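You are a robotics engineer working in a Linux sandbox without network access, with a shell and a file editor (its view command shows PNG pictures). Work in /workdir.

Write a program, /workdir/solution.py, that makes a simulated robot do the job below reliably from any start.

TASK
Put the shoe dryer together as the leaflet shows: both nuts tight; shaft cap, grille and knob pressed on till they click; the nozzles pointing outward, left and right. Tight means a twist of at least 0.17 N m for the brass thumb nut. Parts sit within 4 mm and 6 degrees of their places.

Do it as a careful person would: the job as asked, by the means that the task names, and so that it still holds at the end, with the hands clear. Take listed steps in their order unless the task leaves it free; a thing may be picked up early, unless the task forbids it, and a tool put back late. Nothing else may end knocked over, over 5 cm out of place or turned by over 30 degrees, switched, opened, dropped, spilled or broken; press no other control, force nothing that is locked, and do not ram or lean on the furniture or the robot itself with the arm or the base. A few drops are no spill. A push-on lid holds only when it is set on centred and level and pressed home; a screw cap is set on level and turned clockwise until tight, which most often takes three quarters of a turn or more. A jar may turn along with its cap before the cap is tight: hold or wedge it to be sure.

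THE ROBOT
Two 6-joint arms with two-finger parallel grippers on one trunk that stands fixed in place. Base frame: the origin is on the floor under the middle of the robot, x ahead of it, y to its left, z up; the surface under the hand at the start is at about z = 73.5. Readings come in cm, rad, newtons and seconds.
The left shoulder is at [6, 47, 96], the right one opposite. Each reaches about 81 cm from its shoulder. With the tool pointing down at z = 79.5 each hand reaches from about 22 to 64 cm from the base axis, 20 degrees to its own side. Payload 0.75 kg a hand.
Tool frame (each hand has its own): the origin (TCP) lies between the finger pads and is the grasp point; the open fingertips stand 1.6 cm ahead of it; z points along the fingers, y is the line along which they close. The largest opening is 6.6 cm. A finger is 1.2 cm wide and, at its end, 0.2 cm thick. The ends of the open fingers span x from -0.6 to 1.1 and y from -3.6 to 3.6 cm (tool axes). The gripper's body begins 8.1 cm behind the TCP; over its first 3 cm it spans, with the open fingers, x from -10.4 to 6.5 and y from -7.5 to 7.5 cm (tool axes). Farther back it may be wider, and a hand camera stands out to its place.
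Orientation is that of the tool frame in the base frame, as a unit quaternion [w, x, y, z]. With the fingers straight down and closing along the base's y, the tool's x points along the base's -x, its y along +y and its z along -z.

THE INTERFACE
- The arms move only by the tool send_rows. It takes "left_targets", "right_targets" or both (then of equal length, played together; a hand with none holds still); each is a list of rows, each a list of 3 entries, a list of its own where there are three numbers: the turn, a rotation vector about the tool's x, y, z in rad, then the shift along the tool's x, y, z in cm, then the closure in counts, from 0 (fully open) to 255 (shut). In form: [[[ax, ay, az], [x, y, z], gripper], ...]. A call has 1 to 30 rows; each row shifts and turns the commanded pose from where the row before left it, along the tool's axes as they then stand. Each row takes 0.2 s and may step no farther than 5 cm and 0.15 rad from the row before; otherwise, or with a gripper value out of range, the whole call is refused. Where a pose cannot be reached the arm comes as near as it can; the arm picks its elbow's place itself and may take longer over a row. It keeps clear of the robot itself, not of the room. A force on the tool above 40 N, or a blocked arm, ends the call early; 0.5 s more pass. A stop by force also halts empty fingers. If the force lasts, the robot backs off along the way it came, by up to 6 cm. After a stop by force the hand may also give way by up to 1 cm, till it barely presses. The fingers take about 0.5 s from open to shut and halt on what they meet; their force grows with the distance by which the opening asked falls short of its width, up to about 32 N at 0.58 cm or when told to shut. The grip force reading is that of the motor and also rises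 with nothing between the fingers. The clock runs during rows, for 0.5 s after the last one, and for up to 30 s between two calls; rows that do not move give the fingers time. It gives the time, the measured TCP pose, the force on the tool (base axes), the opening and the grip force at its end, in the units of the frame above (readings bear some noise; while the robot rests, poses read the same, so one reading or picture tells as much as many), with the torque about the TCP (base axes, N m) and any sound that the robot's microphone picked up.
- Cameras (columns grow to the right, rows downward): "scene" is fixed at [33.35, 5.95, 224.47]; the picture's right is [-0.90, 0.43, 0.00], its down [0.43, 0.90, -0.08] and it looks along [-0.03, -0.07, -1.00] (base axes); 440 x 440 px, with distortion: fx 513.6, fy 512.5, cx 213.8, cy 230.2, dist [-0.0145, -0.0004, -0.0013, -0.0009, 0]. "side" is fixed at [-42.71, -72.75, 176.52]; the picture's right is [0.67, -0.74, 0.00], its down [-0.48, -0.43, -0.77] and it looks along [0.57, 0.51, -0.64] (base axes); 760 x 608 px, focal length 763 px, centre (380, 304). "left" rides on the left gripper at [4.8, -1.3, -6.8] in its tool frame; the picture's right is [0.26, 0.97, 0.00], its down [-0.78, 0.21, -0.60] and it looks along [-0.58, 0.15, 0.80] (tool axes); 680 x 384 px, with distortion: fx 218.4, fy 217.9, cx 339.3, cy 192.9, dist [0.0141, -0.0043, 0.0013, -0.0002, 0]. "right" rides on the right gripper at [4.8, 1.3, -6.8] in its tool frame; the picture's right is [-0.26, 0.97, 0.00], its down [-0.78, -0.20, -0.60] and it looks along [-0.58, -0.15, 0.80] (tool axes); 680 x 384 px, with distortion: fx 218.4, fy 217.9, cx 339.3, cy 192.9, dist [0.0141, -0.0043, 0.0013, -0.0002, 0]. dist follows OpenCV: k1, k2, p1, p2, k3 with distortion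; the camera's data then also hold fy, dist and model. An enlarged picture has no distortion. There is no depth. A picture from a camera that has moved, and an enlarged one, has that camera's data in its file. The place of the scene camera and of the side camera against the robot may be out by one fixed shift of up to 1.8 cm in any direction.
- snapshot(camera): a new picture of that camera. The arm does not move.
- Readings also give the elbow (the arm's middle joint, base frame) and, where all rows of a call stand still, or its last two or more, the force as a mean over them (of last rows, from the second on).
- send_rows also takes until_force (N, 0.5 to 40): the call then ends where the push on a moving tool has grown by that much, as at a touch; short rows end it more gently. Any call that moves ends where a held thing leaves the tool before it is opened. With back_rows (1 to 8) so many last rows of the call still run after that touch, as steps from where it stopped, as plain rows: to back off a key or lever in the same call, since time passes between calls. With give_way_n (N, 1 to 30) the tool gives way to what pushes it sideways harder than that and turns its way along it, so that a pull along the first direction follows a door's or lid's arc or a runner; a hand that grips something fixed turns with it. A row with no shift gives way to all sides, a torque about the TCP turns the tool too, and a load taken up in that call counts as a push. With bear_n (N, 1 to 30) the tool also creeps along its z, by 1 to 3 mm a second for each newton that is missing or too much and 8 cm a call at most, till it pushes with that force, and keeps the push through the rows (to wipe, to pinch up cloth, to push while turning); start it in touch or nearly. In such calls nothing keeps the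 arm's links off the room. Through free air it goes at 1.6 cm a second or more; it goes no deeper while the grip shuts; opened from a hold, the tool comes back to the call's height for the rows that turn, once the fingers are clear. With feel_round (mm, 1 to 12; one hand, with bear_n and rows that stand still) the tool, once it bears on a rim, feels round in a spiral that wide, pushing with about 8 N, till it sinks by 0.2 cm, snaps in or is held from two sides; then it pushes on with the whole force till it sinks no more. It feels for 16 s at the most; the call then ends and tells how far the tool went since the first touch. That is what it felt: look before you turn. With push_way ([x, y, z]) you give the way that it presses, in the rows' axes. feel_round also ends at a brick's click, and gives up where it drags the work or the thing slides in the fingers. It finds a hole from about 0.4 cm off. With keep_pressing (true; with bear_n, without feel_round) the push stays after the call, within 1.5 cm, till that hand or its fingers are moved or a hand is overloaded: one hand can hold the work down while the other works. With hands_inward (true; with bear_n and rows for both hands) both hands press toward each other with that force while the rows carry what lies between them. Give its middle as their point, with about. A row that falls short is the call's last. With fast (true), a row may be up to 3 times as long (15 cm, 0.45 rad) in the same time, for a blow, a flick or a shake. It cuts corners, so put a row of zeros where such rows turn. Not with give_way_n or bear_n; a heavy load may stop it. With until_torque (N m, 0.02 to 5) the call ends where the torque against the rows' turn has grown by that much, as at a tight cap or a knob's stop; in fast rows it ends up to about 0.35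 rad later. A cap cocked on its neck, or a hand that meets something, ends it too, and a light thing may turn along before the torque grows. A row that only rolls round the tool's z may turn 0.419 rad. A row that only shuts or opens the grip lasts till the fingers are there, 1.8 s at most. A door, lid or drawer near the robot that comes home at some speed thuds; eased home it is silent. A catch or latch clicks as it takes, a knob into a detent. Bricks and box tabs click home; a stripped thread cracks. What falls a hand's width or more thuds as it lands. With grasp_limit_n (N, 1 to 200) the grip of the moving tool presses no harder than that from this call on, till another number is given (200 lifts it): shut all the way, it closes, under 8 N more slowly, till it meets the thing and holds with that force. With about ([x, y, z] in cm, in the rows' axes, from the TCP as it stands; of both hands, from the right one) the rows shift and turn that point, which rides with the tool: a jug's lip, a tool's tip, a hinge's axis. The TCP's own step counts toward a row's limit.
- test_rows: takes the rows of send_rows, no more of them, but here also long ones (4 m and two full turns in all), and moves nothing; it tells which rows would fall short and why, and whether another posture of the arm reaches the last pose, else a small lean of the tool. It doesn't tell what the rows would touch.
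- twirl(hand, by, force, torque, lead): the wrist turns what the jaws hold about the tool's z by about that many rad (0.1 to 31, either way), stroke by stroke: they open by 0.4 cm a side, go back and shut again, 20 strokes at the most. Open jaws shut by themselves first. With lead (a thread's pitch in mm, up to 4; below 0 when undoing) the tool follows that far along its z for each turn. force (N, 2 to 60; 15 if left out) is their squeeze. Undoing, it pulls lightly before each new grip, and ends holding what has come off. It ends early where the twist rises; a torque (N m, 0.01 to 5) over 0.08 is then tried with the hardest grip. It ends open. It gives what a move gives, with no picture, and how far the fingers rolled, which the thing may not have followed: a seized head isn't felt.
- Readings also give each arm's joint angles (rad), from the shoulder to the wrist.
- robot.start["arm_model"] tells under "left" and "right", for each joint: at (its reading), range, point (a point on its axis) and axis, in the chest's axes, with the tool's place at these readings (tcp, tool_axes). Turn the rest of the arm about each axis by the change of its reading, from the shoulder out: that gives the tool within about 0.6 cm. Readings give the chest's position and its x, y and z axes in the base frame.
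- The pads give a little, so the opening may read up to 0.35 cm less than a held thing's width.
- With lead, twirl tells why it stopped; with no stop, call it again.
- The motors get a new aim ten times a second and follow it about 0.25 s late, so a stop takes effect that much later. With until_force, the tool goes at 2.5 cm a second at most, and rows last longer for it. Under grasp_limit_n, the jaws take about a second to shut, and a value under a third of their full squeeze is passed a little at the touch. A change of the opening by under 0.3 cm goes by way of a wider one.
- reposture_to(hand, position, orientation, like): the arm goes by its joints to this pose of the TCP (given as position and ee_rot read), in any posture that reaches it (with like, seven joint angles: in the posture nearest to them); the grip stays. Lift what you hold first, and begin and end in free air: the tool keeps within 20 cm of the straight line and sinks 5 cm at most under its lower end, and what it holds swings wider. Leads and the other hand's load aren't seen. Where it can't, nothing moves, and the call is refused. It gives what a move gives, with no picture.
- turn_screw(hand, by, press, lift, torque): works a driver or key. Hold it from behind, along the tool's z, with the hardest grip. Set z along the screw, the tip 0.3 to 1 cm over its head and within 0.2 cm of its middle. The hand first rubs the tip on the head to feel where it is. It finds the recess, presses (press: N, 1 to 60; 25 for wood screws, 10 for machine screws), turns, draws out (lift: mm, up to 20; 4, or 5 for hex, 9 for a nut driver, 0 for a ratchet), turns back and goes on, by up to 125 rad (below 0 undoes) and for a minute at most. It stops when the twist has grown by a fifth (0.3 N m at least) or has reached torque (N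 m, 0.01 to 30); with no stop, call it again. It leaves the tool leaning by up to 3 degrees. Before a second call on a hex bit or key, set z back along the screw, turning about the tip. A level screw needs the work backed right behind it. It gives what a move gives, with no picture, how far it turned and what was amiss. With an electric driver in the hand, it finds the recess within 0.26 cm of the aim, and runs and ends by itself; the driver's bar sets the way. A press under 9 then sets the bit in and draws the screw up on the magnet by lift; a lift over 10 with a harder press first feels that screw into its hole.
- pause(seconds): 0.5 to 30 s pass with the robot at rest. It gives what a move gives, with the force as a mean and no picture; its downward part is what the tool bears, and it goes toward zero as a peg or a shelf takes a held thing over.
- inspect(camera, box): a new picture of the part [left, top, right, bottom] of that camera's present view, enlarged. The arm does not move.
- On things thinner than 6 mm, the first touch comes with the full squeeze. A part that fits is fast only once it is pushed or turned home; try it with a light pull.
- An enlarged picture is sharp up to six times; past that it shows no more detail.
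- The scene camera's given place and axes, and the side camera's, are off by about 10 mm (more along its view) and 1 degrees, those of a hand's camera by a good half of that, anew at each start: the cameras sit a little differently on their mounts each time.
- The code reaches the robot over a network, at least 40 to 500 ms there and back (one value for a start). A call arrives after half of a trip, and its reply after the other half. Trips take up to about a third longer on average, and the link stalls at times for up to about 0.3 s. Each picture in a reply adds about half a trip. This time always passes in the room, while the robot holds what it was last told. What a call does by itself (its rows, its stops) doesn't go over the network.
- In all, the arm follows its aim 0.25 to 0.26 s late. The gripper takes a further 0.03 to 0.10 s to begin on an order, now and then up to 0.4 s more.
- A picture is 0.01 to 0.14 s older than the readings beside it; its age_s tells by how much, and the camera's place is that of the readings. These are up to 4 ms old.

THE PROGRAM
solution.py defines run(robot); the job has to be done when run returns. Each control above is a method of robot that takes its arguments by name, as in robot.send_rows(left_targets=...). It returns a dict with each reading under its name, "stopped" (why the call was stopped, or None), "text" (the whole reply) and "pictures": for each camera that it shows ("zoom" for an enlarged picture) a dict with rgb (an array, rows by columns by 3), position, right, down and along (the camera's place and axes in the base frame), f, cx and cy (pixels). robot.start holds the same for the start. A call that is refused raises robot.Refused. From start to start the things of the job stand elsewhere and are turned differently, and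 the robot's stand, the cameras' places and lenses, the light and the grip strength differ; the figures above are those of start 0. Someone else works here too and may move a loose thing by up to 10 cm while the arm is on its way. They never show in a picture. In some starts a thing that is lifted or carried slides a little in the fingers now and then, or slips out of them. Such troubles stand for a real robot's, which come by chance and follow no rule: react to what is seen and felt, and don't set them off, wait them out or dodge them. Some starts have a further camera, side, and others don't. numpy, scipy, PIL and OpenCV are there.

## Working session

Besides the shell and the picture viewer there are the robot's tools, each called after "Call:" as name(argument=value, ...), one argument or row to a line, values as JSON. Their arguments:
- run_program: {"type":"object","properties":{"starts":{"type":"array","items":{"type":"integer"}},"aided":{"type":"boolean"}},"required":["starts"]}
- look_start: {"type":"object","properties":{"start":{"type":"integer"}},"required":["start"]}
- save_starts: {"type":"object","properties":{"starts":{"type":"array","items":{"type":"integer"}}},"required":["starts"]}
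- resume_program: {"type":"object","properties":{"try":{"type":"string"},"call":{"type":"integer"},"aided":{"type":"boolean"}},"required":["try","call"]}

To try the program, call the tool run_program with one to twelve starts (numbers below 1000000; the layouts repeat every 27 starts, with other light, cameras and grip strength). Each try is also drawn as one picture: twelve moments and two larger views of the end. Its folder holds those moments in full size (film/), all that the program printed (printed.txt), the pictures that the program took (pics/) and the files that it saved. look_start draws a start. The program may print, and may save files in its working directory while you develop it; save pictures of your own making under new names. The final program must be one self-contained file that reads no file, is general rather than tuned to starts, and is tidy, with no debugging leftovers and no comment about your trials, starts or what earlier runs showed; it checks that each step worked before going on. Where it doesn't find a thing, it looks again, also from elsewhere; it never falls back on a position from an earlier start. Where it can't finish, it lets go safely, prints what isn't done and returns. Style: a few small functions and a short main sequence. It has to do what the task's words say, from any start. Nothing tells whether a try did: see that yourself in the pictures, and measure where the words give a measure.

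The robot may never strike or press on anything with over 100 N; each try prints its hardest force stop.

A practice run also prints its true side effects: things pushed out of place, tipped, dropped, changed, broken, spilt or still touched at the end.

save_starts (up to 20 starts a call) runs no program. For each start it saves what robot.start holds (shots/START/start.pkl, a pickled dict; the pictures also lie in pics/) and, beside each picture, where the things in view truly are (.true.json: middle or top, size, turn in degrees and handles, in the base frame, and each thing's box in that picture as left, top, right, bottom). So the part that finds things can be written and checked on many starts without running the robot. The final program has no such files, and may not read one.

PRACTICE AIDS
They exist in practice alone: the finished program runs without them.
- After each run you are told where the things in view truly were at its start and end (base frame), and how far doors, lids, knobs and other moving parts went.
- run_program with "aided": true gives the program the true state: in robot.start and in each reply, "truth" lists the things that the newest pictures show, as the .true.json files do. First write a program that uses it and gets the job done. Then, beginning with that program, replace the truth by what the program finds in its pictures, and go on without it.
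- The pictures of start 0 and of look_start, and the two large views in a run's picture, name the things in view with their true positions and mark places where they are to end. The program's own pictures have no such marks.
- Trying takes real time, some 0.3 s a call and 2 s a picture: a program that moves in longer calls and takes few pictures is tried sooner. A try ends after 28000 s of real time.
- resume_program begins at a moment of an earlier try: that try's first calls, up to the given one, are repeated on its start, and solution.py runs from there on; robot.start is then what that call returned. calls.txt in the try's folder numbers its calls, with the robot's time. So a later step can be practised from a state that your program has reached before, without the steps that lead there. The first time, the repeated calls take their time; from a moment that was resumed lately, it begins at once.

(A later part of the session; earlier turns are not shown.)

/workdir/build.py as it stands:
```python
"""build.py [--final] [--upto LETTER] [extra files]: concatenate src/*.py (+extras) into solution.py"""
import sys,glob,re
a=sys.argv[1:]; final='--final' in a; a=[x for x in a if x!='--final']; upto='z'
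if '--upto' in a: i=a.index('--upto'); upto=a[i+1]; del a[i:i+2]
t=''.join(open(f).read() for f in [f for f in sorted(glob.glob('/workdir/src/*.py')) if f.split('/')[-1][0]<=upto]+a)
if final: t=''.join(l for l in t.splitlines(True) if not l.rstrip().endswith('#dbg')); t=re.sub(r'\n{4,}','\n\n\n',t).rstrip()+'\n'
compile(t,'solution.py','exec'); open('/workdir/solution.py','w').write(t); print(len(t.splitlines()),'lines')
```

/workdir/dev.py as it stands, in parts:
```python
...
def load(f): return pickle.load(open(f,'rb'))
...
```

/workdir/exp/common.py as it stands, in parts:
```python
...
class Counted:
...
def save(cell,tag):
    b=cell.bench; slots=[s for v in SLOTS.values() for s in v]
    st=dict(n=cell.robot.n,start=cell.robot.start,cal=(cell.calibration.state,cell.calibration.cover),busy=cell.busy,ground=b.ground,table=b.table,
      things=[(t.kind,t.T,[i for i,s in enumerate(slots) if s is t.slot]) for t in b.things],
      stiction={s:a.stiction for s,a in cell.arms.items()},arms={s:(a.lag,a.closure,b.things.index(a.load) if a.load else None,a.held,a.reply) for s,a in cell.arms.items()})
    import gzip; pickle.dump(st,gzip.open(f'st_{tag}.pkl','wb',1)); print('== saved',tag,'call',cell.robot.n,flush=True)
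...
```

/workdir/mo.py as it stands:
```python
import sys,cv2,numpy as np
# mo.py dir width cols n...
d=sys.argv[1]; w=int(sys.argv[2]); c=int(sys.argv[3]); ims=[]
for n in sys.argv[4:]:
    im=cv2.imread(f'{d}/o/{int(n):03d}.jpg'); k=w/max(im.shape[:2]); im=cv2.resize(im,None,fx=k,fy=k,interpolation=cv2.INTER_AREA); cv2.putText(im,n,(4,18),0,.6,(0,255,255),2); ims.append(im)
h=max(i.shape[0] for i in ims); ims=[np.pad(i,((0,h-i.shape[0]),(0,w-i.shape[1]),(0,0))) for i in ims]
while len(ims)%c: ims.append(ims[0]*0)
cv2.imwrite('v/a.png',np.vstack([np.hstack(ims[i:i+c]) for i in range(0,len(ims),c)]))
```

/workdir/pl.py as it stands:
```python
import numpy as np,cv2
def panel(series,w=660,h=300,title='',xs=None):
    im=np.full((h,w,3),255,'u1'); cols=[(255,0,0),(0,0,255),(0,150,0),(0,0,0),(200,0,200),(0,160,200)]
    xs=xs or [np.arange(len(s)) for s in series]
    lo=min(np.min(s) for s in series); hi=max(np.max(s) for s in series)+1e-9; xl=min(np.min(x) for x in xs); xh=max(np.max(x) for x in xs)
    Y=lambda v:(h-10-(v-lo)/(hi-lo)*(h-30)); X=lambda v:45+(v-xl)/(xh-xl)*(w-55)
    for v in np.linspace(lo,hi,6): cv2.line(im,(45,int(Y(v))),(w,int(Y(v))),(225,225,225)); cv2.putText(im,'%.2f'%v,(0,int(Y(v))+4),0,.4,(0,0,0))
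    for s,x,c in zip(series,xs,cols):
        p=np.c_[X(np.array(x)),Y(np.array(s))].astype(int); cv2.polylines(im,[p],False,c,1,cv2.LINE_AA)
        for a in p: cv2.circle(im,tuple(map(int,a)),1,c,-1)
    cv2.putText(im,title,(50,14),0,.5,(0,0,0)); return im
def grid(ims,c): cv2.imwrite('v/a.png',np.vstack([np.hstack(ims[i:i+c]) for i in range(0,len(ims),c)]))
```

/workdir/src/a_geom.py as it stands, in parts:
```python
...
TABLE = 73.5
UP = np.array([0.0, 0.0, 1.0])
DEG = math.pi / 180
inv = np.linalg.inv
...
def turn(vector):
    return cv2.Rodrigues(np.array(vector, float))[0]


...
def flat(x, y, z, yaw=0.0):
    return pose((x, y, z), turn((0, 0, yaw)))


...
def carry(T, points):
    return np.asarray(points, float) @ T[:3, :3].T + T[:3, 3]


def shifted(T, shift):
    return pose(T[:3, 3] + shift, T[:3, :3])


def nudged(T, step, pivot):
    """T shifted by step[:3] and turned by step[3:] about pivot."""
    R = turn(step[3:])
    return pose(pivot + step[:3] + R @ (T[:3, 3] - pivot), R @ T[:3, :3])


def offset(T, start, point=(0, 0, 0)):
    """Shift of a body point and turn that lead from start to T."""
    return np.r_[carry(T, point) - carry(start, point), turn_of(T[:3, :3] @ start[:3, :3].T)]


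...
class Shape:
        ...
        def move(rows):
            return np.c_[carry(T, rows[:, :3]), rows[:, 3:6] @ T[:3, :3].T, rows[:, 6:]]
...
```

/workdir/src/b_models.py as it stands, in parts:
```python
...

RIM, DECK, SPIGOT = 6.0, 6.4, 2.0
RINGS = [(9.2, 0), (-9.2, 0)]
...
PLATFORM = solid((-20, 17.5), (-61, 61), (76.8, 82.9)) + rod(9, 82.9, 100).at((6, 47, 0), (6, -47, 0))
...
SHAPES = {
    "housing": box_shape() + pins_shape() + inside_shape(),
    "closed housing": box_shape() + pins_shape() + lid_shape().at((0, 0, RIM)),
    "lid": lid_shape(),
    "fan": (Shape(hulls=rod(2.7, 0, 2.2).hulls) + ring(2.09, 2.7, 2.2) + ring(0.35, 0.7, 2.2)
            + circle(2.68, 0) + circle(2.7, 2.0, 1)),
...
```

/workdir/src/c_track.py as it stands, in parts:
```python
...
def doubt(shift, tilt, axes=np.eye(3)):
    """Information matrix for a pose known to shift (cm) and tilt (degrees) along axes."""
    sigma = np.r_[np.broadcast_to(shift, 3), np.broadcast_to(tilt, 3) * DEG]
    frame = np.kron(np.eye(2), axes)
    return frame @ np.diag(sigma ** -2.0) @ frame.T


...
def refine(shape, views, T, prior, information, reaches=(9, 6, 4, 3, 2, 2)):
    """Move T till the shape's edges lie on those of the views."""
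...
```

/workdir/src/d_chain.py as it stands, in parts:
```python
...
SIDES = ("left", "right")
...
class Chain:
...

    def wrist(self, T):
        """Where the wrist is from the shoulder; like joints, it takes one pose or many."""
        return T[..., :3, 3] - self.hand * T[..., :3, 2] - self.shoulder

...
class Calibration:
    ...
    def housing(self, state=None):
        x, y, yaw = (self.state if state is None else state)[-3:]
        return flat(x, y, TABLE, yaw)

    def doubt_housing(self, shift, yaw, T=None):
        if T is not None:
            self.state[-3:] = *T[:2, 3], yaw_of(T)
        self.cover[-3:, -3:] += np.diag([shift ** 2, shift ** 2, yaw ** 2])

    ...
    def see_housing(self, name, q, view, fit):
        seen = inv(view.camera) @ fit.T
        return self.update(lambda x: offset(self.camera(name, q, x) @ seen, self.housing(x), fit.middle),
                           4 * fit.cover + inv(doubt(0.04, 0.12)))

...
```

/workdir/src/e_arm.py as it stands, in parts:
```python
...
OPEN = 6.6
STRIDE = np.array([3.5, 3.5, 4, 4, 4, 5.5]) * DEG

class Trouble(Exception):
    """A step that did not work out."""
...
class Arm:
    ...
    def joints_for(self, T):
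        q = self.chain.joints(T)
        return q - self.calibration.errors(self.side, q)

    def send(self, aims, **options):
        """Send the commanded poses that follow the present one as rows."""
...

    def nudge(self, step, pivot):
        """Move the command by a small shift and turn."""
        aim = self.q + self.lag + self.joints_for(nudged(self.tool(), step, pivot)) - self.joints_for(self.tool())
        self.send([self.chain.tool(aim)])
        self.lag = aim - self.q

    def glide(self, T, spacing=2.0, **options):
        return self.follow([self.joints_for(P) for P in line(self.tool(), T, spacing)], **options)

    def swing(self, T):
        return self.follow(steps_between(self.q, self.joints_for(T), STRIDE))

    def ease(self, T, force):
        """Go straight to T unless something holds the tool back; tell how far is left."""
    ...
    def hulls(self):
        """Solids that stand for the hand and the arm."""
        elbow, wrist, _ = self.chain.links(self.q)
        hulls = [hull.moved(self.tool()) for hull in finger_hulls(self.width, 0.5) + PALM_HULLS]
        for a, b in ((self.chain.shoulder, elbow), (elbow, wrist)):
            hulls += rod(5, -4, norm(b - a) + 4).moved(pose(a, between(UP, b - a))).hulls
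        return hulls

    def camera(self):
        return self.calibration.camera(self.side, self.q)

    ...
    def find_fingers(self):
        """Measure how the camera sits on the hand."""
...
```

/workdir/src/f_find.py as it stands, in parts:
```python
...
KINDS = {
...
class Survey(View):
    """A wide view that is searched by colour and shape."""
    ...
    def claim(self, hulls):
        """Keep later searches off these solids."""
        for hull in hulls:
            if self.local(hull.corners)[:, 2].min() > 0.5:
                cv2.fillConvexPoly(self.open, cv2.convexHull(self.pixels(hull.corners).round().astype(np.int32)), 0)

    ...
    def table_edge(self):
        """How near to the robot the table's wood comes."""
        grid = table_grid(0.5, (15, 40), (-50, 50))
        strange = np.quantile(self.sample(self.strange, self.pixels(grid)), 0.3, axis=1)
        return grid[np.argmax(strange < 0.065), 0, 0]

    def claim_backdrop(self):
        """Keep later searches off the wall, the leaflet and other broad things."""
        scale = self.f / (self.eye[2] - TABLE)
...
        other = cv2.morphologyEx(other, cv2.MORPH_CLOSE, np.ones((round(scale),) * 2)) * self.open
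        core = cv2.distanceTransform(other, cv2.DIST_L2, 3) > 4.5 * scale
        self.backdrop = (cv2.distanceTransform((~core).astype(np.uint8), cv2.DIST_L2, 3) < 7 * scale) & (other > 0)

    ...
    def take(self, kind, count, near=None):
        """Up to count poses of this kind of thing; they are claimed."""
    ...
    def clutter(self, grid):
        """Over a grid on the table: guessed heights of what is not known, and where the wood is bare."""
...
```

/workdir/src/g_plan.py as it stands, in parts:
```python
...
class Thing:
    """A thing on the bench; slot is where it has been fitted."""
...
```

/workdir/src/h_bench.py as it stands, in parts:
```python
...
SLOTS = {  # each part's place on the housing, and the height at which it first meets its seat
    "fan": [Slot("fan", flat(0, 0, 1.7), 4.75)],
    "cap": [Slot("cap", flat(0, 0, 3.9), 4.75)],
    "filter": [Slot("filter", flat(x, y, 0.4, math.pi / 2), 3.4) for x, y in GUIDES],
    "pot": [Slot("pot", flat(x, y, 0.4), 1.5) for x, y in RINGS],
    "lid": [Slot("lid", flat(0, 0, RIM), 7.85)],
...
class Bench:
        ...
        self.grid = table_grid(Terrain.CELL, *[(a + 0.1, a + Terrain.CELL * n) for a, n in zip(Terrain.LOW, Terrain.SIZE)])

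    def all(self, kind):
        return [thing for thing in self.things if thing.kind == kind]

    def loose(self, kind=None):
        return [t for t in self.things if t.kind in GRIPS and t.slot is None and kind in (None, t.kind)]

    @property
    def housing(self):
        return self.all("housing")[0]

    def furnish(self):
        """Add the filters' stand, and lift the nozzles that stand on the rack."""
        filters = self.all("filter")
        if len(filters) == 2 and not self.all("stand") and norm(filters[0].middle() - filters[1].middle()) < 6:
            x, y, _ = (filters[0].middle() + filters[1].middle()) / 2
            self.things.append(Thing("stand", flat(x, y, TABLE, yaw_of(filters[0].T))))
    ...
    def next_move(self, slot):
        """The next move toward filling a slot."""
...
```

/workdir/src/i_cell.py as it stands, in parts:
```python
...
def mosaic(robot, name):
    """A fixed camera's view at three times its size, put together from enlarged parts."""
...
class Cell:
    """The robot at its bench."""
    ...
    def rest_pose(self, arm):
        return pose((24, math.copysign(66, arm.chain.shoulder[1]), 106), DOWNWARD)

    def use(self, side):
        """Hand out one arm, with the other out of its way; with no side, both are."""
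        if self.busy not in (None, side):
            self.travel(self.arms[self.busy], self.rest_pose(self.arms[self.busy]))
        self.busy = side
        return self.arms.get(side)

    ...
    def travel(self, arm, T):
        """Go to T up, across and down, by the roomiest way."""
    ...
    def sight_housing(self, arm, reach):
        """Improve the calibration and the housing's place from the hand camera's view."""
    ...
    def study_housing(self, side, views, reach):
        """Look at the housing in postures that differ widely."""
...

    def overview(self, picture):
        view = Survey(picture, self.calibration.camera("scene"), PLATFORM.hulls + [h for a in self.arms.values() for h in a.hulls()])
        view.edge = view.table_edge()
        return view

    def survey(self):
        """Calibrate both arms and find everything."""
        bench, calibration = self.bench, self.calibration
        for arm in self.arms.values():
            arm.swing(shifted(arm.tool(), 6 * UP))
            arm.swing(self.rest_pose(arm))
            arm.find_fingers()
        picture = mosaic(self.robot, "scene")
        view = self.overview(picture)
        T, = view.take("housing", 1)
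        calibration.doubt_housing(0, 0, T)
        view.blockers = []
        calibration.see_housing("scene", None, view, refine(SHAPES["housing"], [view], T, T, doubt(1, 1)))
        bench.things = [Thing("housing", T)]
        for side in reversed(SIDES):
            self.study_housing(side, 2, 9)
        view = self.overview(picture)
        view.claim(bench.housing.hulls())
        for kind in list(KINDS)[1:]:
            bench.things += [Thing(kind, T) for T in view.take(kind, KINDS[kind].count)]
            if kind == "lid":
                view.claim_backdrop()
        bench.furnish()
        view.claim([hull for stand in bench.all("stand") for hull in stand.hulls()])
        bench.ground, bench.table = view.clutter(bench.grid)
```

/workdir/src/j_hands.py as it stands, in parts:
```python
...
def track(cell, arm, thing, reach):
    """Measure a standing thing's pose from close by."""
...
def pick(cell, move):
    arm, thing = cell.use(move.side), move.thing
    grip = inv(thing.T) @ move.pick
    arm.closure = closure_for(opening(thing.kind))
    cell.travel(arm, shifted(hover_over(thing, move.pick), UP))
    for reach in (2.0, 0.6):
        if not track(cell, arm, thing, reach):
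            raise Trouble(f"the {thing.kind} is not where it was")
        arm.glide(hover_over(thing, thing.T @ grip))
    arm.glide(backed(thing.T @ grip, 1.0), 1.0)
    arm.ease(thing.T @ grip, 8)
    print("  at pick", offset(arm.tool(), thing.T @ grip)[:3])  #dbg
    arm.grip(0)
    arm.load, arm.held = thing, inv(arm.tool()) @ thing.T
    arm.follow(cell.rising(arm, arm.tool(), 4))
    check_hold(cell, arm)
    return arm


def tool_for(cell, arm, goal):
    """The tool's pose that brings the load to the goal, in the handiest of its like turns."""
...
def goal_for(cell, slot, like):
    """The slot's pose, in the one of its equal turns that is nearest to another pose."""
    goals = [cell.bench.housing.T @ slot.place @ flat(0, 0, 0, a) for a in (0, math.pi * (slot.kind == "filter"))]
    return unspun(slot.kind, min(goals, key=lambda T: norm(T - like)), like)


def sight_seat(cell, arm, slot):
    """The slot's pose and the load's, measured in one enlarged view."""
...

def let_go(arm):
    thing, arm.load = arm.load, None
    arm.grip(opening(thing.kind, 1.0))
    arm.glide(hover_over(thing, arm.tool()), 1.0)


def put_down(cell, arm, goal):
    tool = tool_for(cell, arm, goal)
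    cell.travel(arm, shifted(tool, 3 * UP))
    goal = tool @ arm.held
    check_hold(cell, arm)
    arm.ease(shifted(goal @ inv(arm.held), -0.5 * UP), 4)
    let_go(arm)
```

```bash
cd /workdir
cat src/f_find.py; python - <<'E'
s=open('src/i_cell.py').read()
s=s.replace('''    def overview(self, picture):
        view = Survey(picture, self.calibration.camera("scene"), PLATFORM.hulls + [h for a in self.arms.values() for h in a.hulls()])
        view.edge = view.table_edge()
        return view
''','''    def own_hulls(self):
        return PLATFORM.hulls + [hull for arm in self.arms.values() for hull in arm.hulls()]

    def overview(self, picture, blockers):
        view = Survey(picture, self.calibration.camera("scene"), blockers)
        view.edge = view.table_edge()
        return view
''')
s=s.replace('''        picture = mosaic(self.robot, "scene")
        view = self.overview(picture)
''','''        picture, blockers = mosaic(self.robot, "scene"), self.own_hulls()
        view = self.overview(picture, blockers)
''').replace("view = self.overview(picture)","view = self.overview(picture, blockers)")
open('src/i_cell.py','w').write(s)
E
cat > exp/e8.py <<'E'
def creep(arm,goal,lift):
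    calm,touches=arm.force[2],0
    for k in range(40):
        miss=offset(goal,arm.load.T); h=-miss[2]-lift; push=arm.force[2]-calm
        if k==0 or h<.2: print('     ',k,-miss[:2],round(h,2),arm.force,miss[3:]/DEG)
        if h<-min(.25,lift-.08): return True
        touches+=push>3 and h<.2 or touches>0
        if touches>16: return False
        aim=(touches>2)*.12*np.array([math.cos(touches*.7),math.sin(touches*.7)])
        arm.nudge(np.r_[.7*(miss[:2]+aim),-.14 if push<3.5 else .05*(push>8),.3*miss[3:]],arm.load.T[:3,3])
def seat(cell,arm,slot):
    goal=cell.bench.housing.T@slot.place; lift=slot.rim-slot.place[2,3]
    tool=tool_for(cell,arm,goal); cell.travel(arm,shifted(tool,UP*(lift+3))); save(cell,'hover_'+slot.kind)
    cell.sight_housing(arm,1.0)
    for attempt in range(2):
        goal=sight_seat(cell,arm,slot); arm.glide(shifted(goal,UP*(lift+.7))@inv(arm.held),0.7)
        goal=sight_seat(cell,arm,slot)
        if creep(arm,goal,lift): break
        sight_seat(cell,arm,slot)
        arm.glide(shifted(arm.tool(),UP*3),.7)
    else: raise Trouble('not in')
    arm.ease(shifted(goal,-UP*.5)@inv(arm.held),6)
    sight_seat(cell,arm,slot)
    if slot.kind in('cap','grille','knob'):
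        save(cell,'in_'+slot.kind)
        for k in range(14):
            arm.nudge(np.r_[0,0,-.15,0,0,0],arm.tool()[:3,3]); print('   press',offset(arm.load.T,goal)[:3],arm.force,arm.lag/DEG)
            if arm.force[2]>28 or 'click' in arm.reply['text']: break
        sight_seat(cell,arm,slot)
        arm.glide(shifted(arm.tool(),UP*.05))
    thing=arm.load; let_go(arm); thing.slot=slot; track(cell,arm,thing,.5); print('  FINAL',offset(thing.T,goal)[:3]); thing.T=goal_for(cell,slot,thing.T)
def do(cell,names):
    for name in names:
        for k,slot in enumerate(SLOTS[name]):
            if any(t.slot is slot for t in cell.bench.things): continue
            for _ in range(4):
                m=cell.bench.next_move(slot); print('MOVE',m.thing.kind,m.side,m.final,m.cost,m.pick[:3,3],m.pick[:3,2])
                arm=pick(cell,m)
                if m.final: break
                put_down(cell,arm,m.goal)
            seat(cell,arm,slot); save(cell,name+str(k))
E
cat > exp/r.py <<'E'
@logged
def run(robot):
    cell=Cell(Counted(robot)); cell.survey(); save(cell,'survey')
    do(cell,('fan','cap','filter','pot','lid'))
E
python build.py exp/common.py exp/e8.py exp/r.py
```

```text
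# ---------------------------------------------------------------- finding things

TINTS = {  # hue, saturation and brightness, measured against the table's wood
    "orange": ((-74, -48), (0.65, 9), (-9, 9)),
    "yellow": ((-100, -73), (0.52, 9), (-9, 9)),
    "red": ((-46, -15), (0.42, 9), (-9, 9)),
    "green": ((-195, -150), (0.1, 9), (-9, 9)),
    "blue": ((-250, -210), (0.15, 9), (-9, 9)),
    "white": ((-270, 90), (0, 0.24), (0.15, 9)),
    "glare": ((-270, 90), (0, 0.6), (0.45, 9)),
    "grey": ((-270, 90), (0, 0.2), (-9, 0.2)),
    "black": ((-270, 90), (0, 0.45), (-9, -0.75)),
    "beech": ((-75, -50), (0.385, 0.62), (-0.15, 9)),
}

Kind = collections.namedtuple("Kind", "count tints yaws foot least")
KINDS = {
    "housing": Kind(1, "grey black", range(0, 180, 6), 0, 0.22),
    "lid": Kind(1, "white", range(0, 180, 6), 0, 0.17),
    "long tube": Kind(2, "grey black", [0], 0, 0.33),
    "nozzle": Kind(4, "orange", range(0, 360, 24), 0, 0.2),
    "short tube": Kind(2, "grey black", [0], 0, 0.38),
    "filter": Kind(2, "blue white", range(0, 180, 15), 0.6, 0.42),
    "pot": Kind(2, "green white", [0], 0, 0.27),
    "fan": Kind(1, "yellow", [0], 0, 0.35),
    "grille": Kind(1, "grey black", [0], 0, 0.38),
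    "nut": Kind(2, "yellow white glare", [0], 0, 0.4),
    "knob": Kind(1, "white", [0], 0, 0.3),
    "cap": Kind(1, "red", [0], 0, 0.42),
    "rack": Kind(1, "beech", range(0, 180, 6), 0, 0.17),
}
NOZZLE_DOWN = [(0.05, 0.977, 0.207), (0.05, -0.977, 0.207), (-0.4, 0, 0.92)]
BENCH = (17.5, 84), (-72, 66)


def table_grid(spacing, x=BENCH[0], y=BENCH[1], z=TABLE):
    return np.stack(np.meshgrid(np.arange(*x, spacing), np.arange(*y, spacing), [z], indexing="ij"), -1)[:, :, 0]


class Survey(View):
    """A wide view that is searched by colour and shape."""

    def __init__(self, picture, camera, blockers=()):
        super().__init__(picture, camera, blockers)
        self.open = np.ones(self.rgb.shape[:2], np.uint8)
        self.backdrop = np.zeros(self.open.shape, bool)
        self.claim(self.blockers)
        light = np.log(cv2.GaussianBlur(self.rgb.astype(np.float32), (0, 0), 0.8) + 8)
        grid = table_grid(1.5, (26, 66)).reshape(-1, 3)
        seen = self.sample(light, self.pixels(grid[self.free(grid)])[None])[0]
        warmth = seen[:, 0] - seen[:, 2]
        red, green, blue = cv2.split(light - np.median(seen[warmth >= np.quantile(warmth, 0.35)], 0).astype(np.float32))
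        a, b = red - green + 0.17, blue - (red + green) / 2 - 0.3
        self.strange = np.hypot(a - 0.17, b + 0.3)
        colour = cv2.merge([(np.degrees(np.arctan2(b, a)) + 270) % 360 - 270, np.hypot(a, b), (red + green + blue) / 3])
        self.masks = {name: cv2.inRange(colour, *zip(*ranges)) // 255 for name, ranges in TINTS.items()}
        self.edge = BENCH[0][0]

    def claim(self, hulls):
        """Keep later searches off these solids."""
        for hull in hulls:
            if self.local(hull.corners)[:, 2].min() > 0.5:
                cv2.fillConvexPoly(self.open, cv2.convexHull(self.pixels(hull.corners).round().astype(np.int32)), 0)

    def paint(self, tints):
        mask = functools.reduce(cv2.max, [self.masks[name] for name in tints.split()])
        return (mask * self.open * ~self.backdrop).astype(np.float32)

    def from_above(self, image, grid):
        return self.sample(image, self.pixels(grid)) * self.inside(grid)

    def table_edge(self):
        """How near to the robot the table's wood comes."""
        grid = table_grid(0.5, (15, 40), (-50, 50))
        strange = np.quantile(self.sample(self.strange, self.pixels(grid)), 0.3, axis=1)
        return grid[np.argmax(strange < 0.065), 0, 0]

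    def claim_backdrop(self):
        """Keep later searches off the wall, the leaflet and other broad things."""
        scale = self.f / (self.eye[2] - TABLE)
        other = cv2.morphologyEx((self.strange > 0.15).astype(np.uint8), cv2.MORPH_OPEN, np.ones((3, 3)))
        other = cv2.morphologyEx(other, cv2.MORPH_CLOSE, np.ones((round(scale),) * 2)) * self.open
        core = cv2.distanceTransform(other, cv2.DIST_L2, 3) > 4.5 * scale
        self.backdrop = (cv2.distanceTransform((~core).astype(np.uint8), cv2.DIST_L2, 3) < 7 * scale) & (other > 0)

    def blobs(self, paint, radius, z, near, count):
        """Places at the height z where patches of paint of about this radius lie."""
        grid = table_grid(0.4, z=z)
        top = self.from_above(paint, grid) * (grid[..., 0] > self.edge - 1)
        size = radius / 0.4
        blob = cv2.GaussianBlur(top, (0, 0), 0.45 * size) - 0.9 * cv2.GaussianBlur(top, (0, 0), 1.1 * size)
        if near is not None:
            blob *= norm(grid[..., :2] - near[0][:2], axis=2) < near[1]
        least = max(0.03, 0.2 * blob.max())
        while count and blob.max() > least:
            row, column = np.unravel_index(blob.argmax(), blob.shape)
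            cv2.circle(blob, (int(column), int(row)), int(5 + 0.6 * size), 0, -1)
            count -= 1
            yield grid[row, column]

    def search(self, kind, near=None):
        """Likely fits of this kind of thing; near is a place and a distance."""
        shape, paint, guesses = SHAPES[kind], self.paint(KINDS[kind].tints), []
        girth = np.ptp(shape.corners, axis=0).prod() ** (1 / 3) / 2 * (1.5 if shape.radius > 10 else 1)
        for down in [-UP] + NOZZLE_DOWN * (kind == "nozzle"):
            rest = resting(kind, pose(axes=between(np.array(down), -UP)))
            middle = carry(rest, shape.middle)
            for place in self.blobs(paint, girth, middle[2], near, 3 * KINDS[kind].count + (2 if shape.radius > 10 else 7)):
                found = []
                for yaw in KINDS[kind].yaws:
                    T = flat(*place, yaw * DEG) @ pose(-middle) @ rest
                    found += [(score, self.grounded(kind, S, T)) for score, S
                              in self.best_shifts(shape, T, 1.5 + 0.45 * shape.radius, 2, paint)]
                guesses += distinct(found, 3)
        guesses = distinct(guesses, 5 * KINDS[kind].count + (0 if shape.radius > 10 else 5))
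        fits = [refine(shape, [self], T, T, resting_doubt(kind, T)) for _, T in guesses]
        fits = [self.facing(kind, fit) for fit in fits] if kind in ("housing", "lid") else fits
        return fits

    def facing(self, kind, fit):
        """Of a fit and its half turn, the one on which the timer's side is right."""
        ways = [fit.T, fit.T @ flat(0, 0, 0, math.pi)]
        T = max(ways, key=lambda T: refine(MARKS[kind], [self], T, T, doubt(0.05, 0.1), (3, 2)).score)
        return refine(SHAPES[kind], [self], T, T, resting_doubt(kind, T), (3, 2))

    def grounded(self, kind, seen, rest):
        """The attitude rest, moved level to where the pose seen lies in the picture."""
        middle = carry(rest, SHAPES[kind].middle)
        return shifted(rest, self.on_level(self.pixels(carry(seen, SHAPES[kind].middle)), middle[2]) - middle)

    def merit(self, kind, fit, paint):
        share = self.sample(paint, self.pixels(carry(fit.T, SHAPES[kind].body))[None]).mean()
        if kind in ("nut", "knob"):
            hole = refine(MARKS["nut"], [self], fit.T, fit.T, doubt(0.08, 0.1), (3, 2)).score
            share = min(share, 0.35 + 0.6 * (hole if kind == "nut" else 1 - hole))
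        return fit.score * min(1, share / 0.7)

    def take(self, kind, count, near=None):
        """Up to count poses of this kind of thing; they are claimed."""
        fits, found = self.search(kind, near), []
        while fits and len(found) < count:
            paint = self.paint(KINDS[kind].tints)
            merits = [self.merit(kind, fit, paint) * (1 - 0.002 * abs(fit.T[1, 3])) for fit in fits]
            if max(merits) < KINDS[kind].least:
                break
            found.append(fits[np.argmax(merits)].T)
            print("  found", kind, round(max(merits), 2), found[-1][:3, 3], round(found[-1][2, 2], 2))  #dbg
            hulls = [hull.moved(found[-1]) for hull in SHAPES[kind].hulls]
            self.claim(hulls)
            self.blockers += hulls
        return found

    def clutter(self, grid):
        """Over a grid on the table: guessed heights of what is not known, and where the wood is bare."""
        cell = grid[1, 0, 0] - grid[0, 0, 0]
        seen = cv2.erode(self.from_above(self.open, grid), np.ones((round(1.4 / cell),) * 2))
        seen &= grid[..., 0] > self.edge + 1
        other = (self.from_above(self.strange, grid) > 0.13) * seen
        other = cv2.morphologyEx(other, cv2.MORPH_OPEN, np.ones((round(0.8 / cell),) * 2))
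        depth = cell * cv2.distanceTransform(cv2.morphologyEx(other, cv2.MORPH_CLOSE, np.ones((7, 7))), cv2.DIST_L2, 3)
        broad = self.from_above(self.backdrop.astype(np.uint8), grid) * seen
        heights = np.where(broad, 4 * cv2.dilate(depth, np.ones((round(4 / cell),) * 2)), 4 * depth).clip(0, 32)
        return (TABLE - 0.1 + heights).astype(np.float32), self.inside(grid) & (grid[..., 0] > self.edge + 1)


def distinct(guesses, count):
    """The best of these scored poses, without near repeats."""
    kept = []
    for score, T in sorted(guesses, key=lambda guess: -guess[0]):
        if len(kept) < count and all(norm(T[:3, 3] - S[:3, 3]) > 0.6 or norm(T[:3, :3] - S[:3, :3]) > 0.3 for _, S in kept):
            kept.append((score, T))
    return kept


def resting(kind, T, foot=None):
    """T, raised or lowered till the thing stands on the table."""
    foot = -0.2 if kind == "nozzle" and T[2, 2] < 0.5 else KINDS[kind].foot if foot is None else foot
    return shifted(T, UP * (TABLE + foot - carry(T, SHAPES[kind].corners)[:, 2].min()))


def resting_doubt(kind, T):
    if kind == "nozzle":
        return doubt((3, 3, 0.3), (3, 3, 30) if T[2, 2] > 0.99 else (8, 8, 30))
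    return doubt((3, 3, 0.02), (0.05, 0.05, 10))
1768 lines
```

Call:
run_program(
  starts=[19],
)

```text
start 19: the program ran to its end; ended at 277 s after 168 calls; force stops 0; side effects: none; picture: runs/017_start19/film.png
truly, at the start (base frame, cm): dryer housing middle [39.0, 6.5, 77.5], turned -90.0 degrees; yellow fan wheel middle [22.0, 19.4, 74.6], turned 95.0 degrees; blue filter middle [23.8, 40.2, 76.5], turned 3.0 degrees; green charcoal pot middle [22.0, 50.1, 75.6], turned 126.0 degrees; blue filter middle [24.0, 35.8, 76.5], turned 3.0 degrees; green charcoal pot middle [54.5, 6.5, 75.6], turned -73.0 degrees; dryer lid middle [42.3, 38.9, 74.8], turned -71.0 degrees; long air tube middle [50.2, -23.3, 80.6], turned 29.0 degrees; orange nozzle middle [53.0, -17.9, 75.0], turned -11.0 degrees; long air tube middle [21.3, -23.0, 80.6], turned 34.0 degrees; orange nozzle middle [37.3, -18.6, 77.9], turned 176.0 degrees; short air tube middle [28.6, -30.4, 77.6], turned -152.0 degrees; orange nozzle middle [36.8, -25.6, 77.9], turned 176.0 degrees; short air tube middle [56.2, -10.5, 77.6], turned -103.0 degrees; orange nozzle middle [46.2, -39.9, 77.1], turned -20.0 degrees; red shaft cap middle [20.3, -5.8, 74.2], turned 94.0 degrees
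truly, at the end (base frame, cm): dryer housing middle [39.2, 6.8, 77.5], turned -90.0 degrees; yellow fan wheel middle [39.2, 6.8, 76.6], turned -83.0 degrees; blue filter middle [39.3, 11.0, 76.7], turned 180.0 degrees; green charcoal pot middle [23.2, 44.8, 75.6], turned 123.0 degrees; blue filter middle [39.3, 2.6, 76.7], turned -180.0 degrees; green charcoal pot middle [54.5, 6.5, 75.6], turned -73.0 degrees; dryer lid middle [42.3, 38.9, 74.8], turned -71.0 degrees; long air tube middle [50.2, -23.3, 80.6], turned 29.0 degrees; orange nozzle middle [53.0, -17.9, 75.0], turned -11.0 degrees; long air tube middle [21.3, -23.0, 80.6], turned 34.0 degrees; orange nozzle middle [37.3, -18.6, 77.9], turned 176.0 degrees; short air tube middle [28.6, -30.4, 77.6], turned -152.0 degrees; orange nozzle middle [36.8, -25.6, 77.9], turned 176.0 degrees; short air tube middle [56.2, -10.5, 77.6], turned -103.0 degrees; orange nozzle middle [46.2, -39.9, 77.1], turned -20.0 degrees; red shaft cap middle [39.2, 6.8, 78.5], turned -28.0 degrees
```

```bash
cd /workdir; grep -v '\[o[0-9]\|hold\|travel\|found' runs/017_start19/log.txt | cut -c1-150
```

```text
left fingers 0.89 [1.   0.66 0.3 ]
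left fingers 0.88 [-0.01  0.    0.  ]
right fingers 0.88 [-0.29 -0.22  1.05]
right fingers 0.9 [-0.    0.02 -0.  ]
  housing 0.59 978 [-0.61  2.25  0.61] [ 1.22 -1.38 -0.9 ]
  housing 0.6 804 [ 0.17  0.07 -0.17] [ 0.28 -0.21 -0.05]
  housing 0.59 920 [-1.01  1.23  0.56] [0.66 4.5  9.35]
  housing 0.6 996 [-0.28 -0.26 -0.04] [-0.72  2.75 -0.24]
== saved survey call 29
MOVE fan left True 2.1273060258074197 [21.67 19.29 75.44] [-0.12 -0.   -0.99]
  track fan 0.67 279 [0.79 0.62 0.03] [0.13 0.67 0.15]
  track fan 0.66 276 [ 0.   -0.07 -0.02] [ 0.18  0.18 -0.77]
   ease 0.99 left 0.23 [1.1 0.1 2. ] None
  at pick [ 0.12 -0.2  -0.01]
== saved hover_fan call 41
  housing 0.63 634 [ 0.25 -0.03  0.01] [-0.49  1.04  0.35]
  seat 0.72 468 [ 0.02 -0.02  0.02] load off [-0.53 -0.09  5.64  0.53 -0.44 -0.03]
  seat 0.72 372 [ 0.02 -0.04 -0.02] load off [-0.06  0.04  3.82  0.27 -0.11  0.02]
      0 [-0.06  0.04] 0.77 [ 0.9 -1.5  0.7] [-0.27  0.11 -0.02]
      3 [-0.11  0.12] 0.05 [-1.6  2.   0.3] [-0.5  -0.14  0.12]
      4 [ 0.01 -0.03] -0.05 [-1.2  1.4  1.1] [ 0.17 -0.33  0.15]
      5 [-0.01  0.02] -0.21 [-2.6  2.6  1.1] [ 0.07 -0.34  0.04]
      6 [ 0.05 -0.03] -0.28 [-2.2  1.8  1.8] [ 0.18 -0.12  0.07]
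   ease 3.27 left 0.57 [-1.9  2.8  4.3] stopped in row 7 (left hand): the force 
   ease 0.57 left 0.57 [-1.8  2.1  3.3] stopped in row 2 (left hand): the force 
  seat 0.63 400 [-0.   -0.03 -0.04] load off [ 0.03 -0.05  0.1  -0.16  0.35 -0.  ]
  track fan 0.74 263 [ 0.02 -0.03 -0.02] [-0.09 -0.08  0.52]
  FINAL [ 0.03 -0.07  0.06]
== saved fan0 call 57
MOVE cap right True 6.084847915835361 [20.7  -5.88 75.57] [-0.37  0.   -0.93]
  track cap 0.51 118 [ 0.01  0.34 -0.43] [ 0.24 -0.06  0.66]
  track cap 0.6 117 [ 0.02 -0.07 -0.06] [0.45 0.   0.23]
   ease 1.08 left 0.04 [0.8 1.9 1.8] None
  at pick [-0.03  0.03  0.  ]
== saved hover_cap call 72
  housing 0.53 319 [ 0.03 -0.26 -0.07] [ 0.24 -1.02 -0.26]
  seat 0.65 212 [ 0.   -0.    0.04] load off [ 0.12 -0.12  3.71  0.59  1.03  0.05]
  seat 0.65 128 [ 0.01 -0.01  0.06] load off [-0.09  0.19  1.44  0.14  0.49  0.13]
      0 [-0.09  0.19] 0.59 [-0.4 -1.4  1.1] [-0.14 -0.49 -0.13]
      2 [-0.09  0.01] 0.13 [0.7 1.5 0.8] [ 0.39 -0.23 -0.11]
      3 [-0.12 -0.03] 0.06 [ 0.  -1.7  0.9] [ 0.4  -0.2  -0.26]
      4 [-0.15 -0.06] -0.13 [-2.5 -1.5  1.5] [ 0.56 -0.27 -0.2 ]
      5 [-0.04  0.02] -0.27 [-0.2 -0.9  1.4] [-0.02 -0.15 -0.2 ]
   ease 1.08 left 0.74 [-1.8 -3.7  5. ] stopped in row 3 (right hand): the force
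   ease 0.74 left 0.77 [-0.7 -1.7  3.8] stopped in row 2 (right hand): the force
  seat 0.7 48 [0.12 0.14 0.03] load off [-0.05  0.01  0.29 -0.17  0.49  0.06]
== saved in_cap call 84
   press [0.04 0.14 0.42] [-3.1 -4.6  0.2] [ 0.01  0.3  -0.27  0.04  0.86  0.24]
   press [0.05 0.16 0.43] [-2.9 -4.6  0.8] [ 0.01  0.4  -0.14  0.02  0.63  0.26]
   press [0.05 0.16 0.43] [-2.5 -2.9  0.8] [ 0.01  0.54 -0.11  0.01  0.47  0.27]
   press [0.05 0.17 0.41] [-1.4 -4.   2.1] [ 0.    0.65 -0.05  0.    0.3   0.28]
   press [0.07 0.17 0.26] [-2.9 -5.7  2.7] [ 0.02  0.63 -0.01 -0.01  0.27  0.31]
   press [0.07 0.18 0.25] [-4.6 -6.9  3.7] [ 0.01  0.75  0.05 -0.01  0.09  0.32]
   press [0.09 0.21 0.24] [-4.7 -7.4  6. ] [ 0.02  0.93 -0.06 -0.02  0.19  0.21]
   press [0.1  0.21 0.23] [-4.9 -9.7  7.4] [ 0.02  1.05 -0.02 -0.04  0.03  0.24]
   press [0.11 0.22 0.22] [ -7.3 -12.6   9.1] [ 0.03  1.15  0.07 -0.05 -0.16  0.26]
   press [0.11 0.22 0.21] [ -7.5 -12.6  10.5] [ 0.01  1.34 -0.05  0.05 -0.14  0.18]
    TEXT 95 heard: snap
   press [0.11 0.24 0.13] [ -8.8 -15.3  12.2] [-0.    1.37  0.04  0.05 -0.26  0.18]
   press [0.12 0.26 0.12] [ -9.3 -15.   12.3] [ 0.03  1.49  0.07 -0.11 -0.34  0.31]
   press [0.14 0.27 0.12] [ -9.8 -16.9  15.2] [ 0.04  1.59  0.18 -0.13 -0.55  0.35]
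   press [0.17 0.3  0.1 ] [-10.9 -17.2  16.4] [ 0.02  1.69  0.22 -0.03 -0.6   0.27]
  seat 0.7 52 [0.18 0.21 0.02] load off [-0.05  0.02  0.14 -1.32  1.45  0.05]
  track cap 0.56 122 [ 0.01  0.01 -0.04] [ 0.07 -0.   -0.51]
  FINAL [0.2  0.35 0.08]
== saved cap0 call 103
MOVE filter left True 6.954080431805105 [24.18 35.73 78.95] [-0.12 -0.01 -0.99]
  track filter 0.8 93 [ 1.22  0.13 -0.18] [ 0.18 -0.03 -1.94]
  track filter 0.66 146 [-0.11 -0.07  0.03] [-0.2  -0.2   0.04]
   ease 1.15 left 0.16 [-0.5  0.   1.6] None
  at pick [-0.15 -0.06 -0.02]
== saved hover_filter call 117
  housing 0.67 540 [ 0.3   0.35 -0.01] [-0.07 -0.02 -0.16]
  seat 0.71 439 [0.26 0.29 0.02] load off [-0.59 -0.14  5.26  1.53 -0.11 -0.6 ]
  seat 0.74 314 [ 0.27  0.36 -0.02] load off [-0.27 -0.19  3.75  0.23  0.22 -0.03]
      0 [-0.27 -0.19] 0.75 [ 2.3 -0.7  1.1] [-0.23 -0.22  0.03]
      3 [ 0.02 -0.05] 0.18 [-0.2 -2.4  0.5] [0.2  0.   0.14]
      4 [-0.01  0.08] -0.02 [ 1.  -1.9  0.9] [ 0.1  -0.12  0.04]
      5 [0.   0.07] -0.07 [ 0.6 -1.   0.9] [ 0.22 -0.12  0.05]
      6 [0.02 0.08] -0.16 [ 0.6 -0.2  3.8] [ 0.1  -0.12  0.05]
      7 [0.03 0.07] -0.16 [-2.   3.7  5.8] [ 0.21 -0.12  0.06]
      8 [-0.11 -0.02] -0.59 [-2.5  2.6  0.5] [-0.31 -0.04 -0.07]
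   ease 2.91 left 0.54 [ 0.8 -0.6  2.2] stopped in row 6 (left hand): the force 
   ease 0.54 left 0.55 [0.6 0.7 3. ] stopped in row 1 (left hand): the force 
  seat 0.76 147 [ 0.3   0.35 -0.04] load off [-0.04 -0.12  0.05 -0.02  0.59 -0.69]
  track filter 0.69 98 [ 0.01  0.04 -0.05] [-0.25  0.06  0.83]
  FINAL [-0.01 -0.09 -0.02]
== saved filter0 call 135
MOVE filter left True 6.689043370362146 [23.96 40.12 78.87] [-0.26 -0.02 -0.97]
  track filter 0.8 93 [ 1.25  0.11 -0.2 ] [ 0.23  0.1  -1.47]
  track filter 0.72 134 [-0.05  0.02 -0.  ] [-0.23 -0.15  0.07]
   ease 1.1 left 0.08 [0.4 0.  2.5] None
  at pick [-0.04 -0.04 -0.07]
== saved hover_filter call 148
  housing 0.59 565 [ 0.35  0.42 -0.03] [0.23 0.5  0.33]
  seat 0.67 471 [0.26 0.38 0.06] load off [-0.6  -0.04  5.38  1.78 -0.57 -0.52]
  seat 0.7 416 [0.3  0.33 0.01] load off [ 0.08 -0.06  3.76 -0.18  0.16  0.21]
      0 [ 0.08 -0.06] 0.76 [ 1.  -1.8  1.9] [ 0.18 -0.16 -0.21]
      4 [-0.1   0.22] -0.1 [-1.   3.   0.8] [-0.24 -0.25 -0.07]
      5 [-0.07  0.21] -0.18 [-3.4  4.1  4.4] [-0.39 -0.25  0.14]
      6 [-0.03  0.1 ] -0.17 [-3.5  3.1  6.6] [-0.17 -0.13  0.17]
      7 [-0.1  -0.02] -0.45 [-1.1  2.   1.4] [-0.24 -0.16  0.06]
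   ease 3.06 left 0.5 [0.5 0.3 1.4] stopped in row 7 (left hand): the force 
   ease 0.5 left 0.5 [-1.7  1.5  3.4] stopped in row 2 (left hand): the force 
  seat 0.76 243 [ 0.3   0.37 -0.03] load off [ 0.13 -0.15  0.04  0.05  0.07  0.04]
  track filter 0.82 114 [-0.06 -0.02 -0.05] [-0.73  0.12 -0.05]
  FINAL [ 0.08 -0.14 -0.04]
== saved filter1 call 165
MOVE pot left True 5.259642390367786 [21.98 50.18 76.88] [-0.25 -0.05 -0.97]
  track pot 0.08 115 [ 2.4  -1.2   0.01] [-0.08  0.03 -0.  ]
Traceback (most recent call last):
  File "solution.py", line 1719, in run
    try: f(robot)
         ~^^^^^^^
  File "solution.py", line 1768, in run
    do(cell,('fan','cap','filter','pot','lid'))
    ~~^^^^^^^^^^^^^^^^^^^^^^^^^^^^^^^^^^^^^^^^^
  File "solution.py", line 1761, in do
    arm=pick(cell,m)
  File "solution.py", line 1621, in pick
    raise Trouble(f"the {thing.kind} is not where it was")
<run_path>.Trouble: the pot is not where it was
```

```bash
cd /workdir
python - <<'E'
def sub(f,*pairs):
    s=open(f).read()
    for a,b in zip(pairs[::2],pairs[1::2]):
        assert a in s,(f,a); s=s.replace(a,b)
    open(f,'w').write(s)
open('ed.py','w').write('''def sub(f,*pairs):
    s=open(f).read()
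    for a,b in zip(pairs[::2],pairs[1::2]):
        assert s.count(a)==1,(f,a,s.count(a)); s=s.replace(a,b)
    open(f,'w').write(s)
''')
sub('src/b_models.py','RIM, DECK, SPIGOT = 6.0, 6.4, 2.0','FEET, RIM, DECK, SPIGOT = 0.2, 6.0, 6.4, 2.0')
sub('src/d_chain.py','return flat(x, y, TABLE, yaw)','return flat(x, y, TABLE + FEET, yaw)',
'''    def wrist(self, T):''','''    def levers(self, q, point):
        """How a point of the tool moves with each joint."""
        return np.array([carry(self.tool(q + d), point) - carry(self.tool(q), point) for d in np.eye(6) * 1e-5]) / 1e-5

    def wrist(self, T):''')
sub('src/f_find.py','"grey black", range(0, 180, 6), 0, 0.22)','"grey black", range(0, 180, 6), FEET, 0.22)')
sub('src/e_arm.py','''STRIDE = ''','''STIFFNESS = np.array([300, 320, 170, 65, 65, 65]) * 100
STRIDE = ''','''    def nudge(self, step, pivot):
        """Move the command by a small shift and turn."""
        aim = self.q + self.lag + self.joints_for(nudged(self.tool(), step, pivot)) - self.joints_for(self.tool())
        self.send([self.chain.tool(aim)])
        self.lag = aim - self.q
''','''    def lead(self, change):
        """Change the joints' aims by this much."""
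        aim = self.q + self.lag + change
        self.send([self.chain.tool(aim)])
        self.lag = aim - self.q

    def nudge(self, step, pivot):
        self.lead(self.joints_for(nudged(self.tool(), step, pivot)) - self.joints_for(self.tool()))

    def bear(self, force, point):
        """One step toward bearing on a point of the tool with this force and no other."""
        self.lead(0.7 * self.chain.levers(self.q, point) @ (self.force - force) / STIFFNESS)

    def relax(self):
        self.lead(-self.lag)

    def heard(self, sound):
        return any(sound in row for row in self.reply["text"].splitlines() if row.startswith("heard"))
''')
s=open('src/i_cell.py').read()
s=s[:s.index('    def own_hulls')]+'''    def overview(self):
        """The scene camera's view, with the arms out of it."""
        self.use(None)
        blockers = PLATFORM.hulls + [hull for arm in self.arms.values() for hull in arm.hulls()]
        view = Survey(mosaic(self.robot, "scene"), self.calibration.camera("scene"), blockers)
        view.edge = view.table_edge()
        return view

    def calibrate(self):
        """Find the housing, and tune the cameras and both arms on it."""
        for arm in self.arms.values():
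            arm.swing(shifted(arm.tool(), 6 * UP))
            arm.swing(self.rest_pose(arm))
            arm.find_fingers()
        view = self.overview()
        T, = view.take("housing", 1)
        self.calibration.doubt_housing(0, 0, T)
        view.blockers = []
        self.calibration.see_housing("scene", None, view, refine(SHAPES["housing"], [view], T, T, doubt(1, 1)))
        self.bench.things = [Thing("housing", T)]
        for side in reversed(SIDES):
            self.study_housing(side, 2, 9)

    def take_stock(self):
        """Find all loose things anew."""
        bench, view = self.bench, self.overview()
        bench.things = [thing for thing in bench.things if thing not in bench.loose()]
        view.claim([hull for thing in bench.things if thing.slot or thing is bench.housing for hull in thing.hulls()])
        for kind in list(KINDS)[1:]:
            if bench.missing(kind):
                bench.things += [Thing(kind, T) for T in view.take(kind, bench.missing(kind))]
            if kind == "lid":
                view.claim_backdrop()
        bench.furnish()
        view.claim([hull for thing in bench.things for hull in thing.hulls()])
        bench.ground, bench.table = view.clutter(bench.grid)
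'''
open('src/i_cell.py','w').write(s)
sub('src/h_bench.py','''    @property
    def housing(self):''','''    def missing(self, kind):
        return KINDS[kind].count - len(self.all(kind))

    @property
    def housing(self):''','flat(0, 0, 1.7)','flat(0, 0, 1.8)','flat(0, 0, 3.9)','flat(0, 0, 4.0)')
sub('src/j_hands.py','''def let_go(arm):
    thing, arm.load = arm.load, None
''','''def creep(arm, goal, lift):
    """Lower the load in small steps, steering it over its seat and feeling round; tell whether it went in."""
    calm, touches = arm.force[2], 0
    for k in range(40):
        miss, push = offset(goal, arm.load.T), arm.force[2] - calm
        height = -miss[2] - lift
        print("     ", k, -miss[:2], round(height, 2), arm.force, miss[3:] / DEG)  #dbg
        if height < -min(0.28, lift - 0.08) or touches > 16:
            break
        touches += touches > 0 or push > 3 and height < 0.2
        aside = 0.12 * (touches > 2) * np.array([math.cos(0.7 * touches), math.sin(0.7 * touches)])
        arm.nudge(np.r_[0.7 * (miss[:2] + aside), -0.14 if push < 3.5 else 0.05 * (push > 8), 0.3 * miss[3:]], arm.load.T[:3, 3])
    return height < -min(0.28, lift - 0.08)


def press(arm, goal):
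    """Push the load straight down, harder and harder; tell whether it snapped."""
    for force in range(6, 36, 2):
        arm.bear(force * UP, arm.held[:3, 3])
        print("   press", force, offset(arm.load.T, goal)[:3], arm.force, arm.lag / DEG)  #dbg
        if arm.heard("snap") or arm.heard("click"):
            return True
    return False


def let_go(arm):
    thing, arm.load = arm.load, None
    arm.relax()
''','''    grip = inv(thing.T) @ move.pick
''','''    grip = inv(thing.T) @ move.pick
''')
E
cat > exp/e8.py <<'E'
def seat(cell,arm,slot):
    goal=cell.bench.housing.T@slot.place; lift=slot.rim-slot.place[2,3]
    tool=tool_for(cell,arm,goal); cell.travel(arm,shifted(tool,UP*(lift+3))); save(cell,'hover_'+slot.kind.replace(' ','_'))
    cell.sight_housing(arm,1.0)
    for attempt in range(2):
        goal=sight_seat(cell,arm,slot); arm.glide(shifted(goal,UP*(lift+.7))@inv(arm.held),0.7)
        goal=sight_seat(cell,arm,slot)
        if creep(arm,goal,lift): break
        sight_seat(cell,arm,slot)
        arm.glide(shifted(arm.tool(),UP*3),.7)
    else: raise Trouble('not in')
    arm.ease(shifted(goal,-UP*.5)@inv(arm.held),6)
    sight_seat(cell,arm,slot)
    if slot.kind in('cap','grille','knob'):
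        save(cell,'in_'+slot.kind); press(arm,goal); sight_seat(cell,arm,slot)
    cell.calibration.doubt_housing(.1,.2*DEG)
    thing=arm.load; let_go(arm); thing.slot=slot; track(cell,arm,thing,.5); print('  FINAL',offset(thing.T,goal)[:3]); thing.T=goal_for(cell,slot,thing.T)
def do(cell,names):
    for name in names:
        for k,slot in enumerate(SLOTS[name]):
            if any(t.slot is slot for t in cell.bench.things): continue
            for _ in range(4):
                m=cell.bench.next_move(slot); print('MOVE',m.thing.kind,m.side,m.final,m.cost,m.pick[:3,3],m.pick[:3,2])
                try: arm=pick(cell,m)
                except Trouble as e: print(e); cell.take_stock(); continue
                if m.final: break
                put_down(cell,arm,m.goal)
            seat(cell,arm,slot); save(cell,name+str(k))
E
cat > exp/r.py <<'E'
@logged
def run(robot):
    cell=Cell(Counted(robot)); cell.calibrate(); cell.take_stock(); save(cell,'survey')
    do(cell,('fan','cap','filter','pot','lid'))
E
cat > lg <<'E'
#!/bin/bash
# lg [run-number] [extra exclude pattern]: short log
d=$(ls -d runs/${1:-}* | tail -1); echo $d
grep -v "\[o[0-9]\|hold\|travel\|found\|fingers 0\|^      [0-9] .*\] 0\.[2-9]${2:+\\|$2}" $d/log.txt | cut -c1-150
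E
chmod +x lg; python build.py exp/common.py exp/e8.py exp/r.py
```

```text
1805 lines
```

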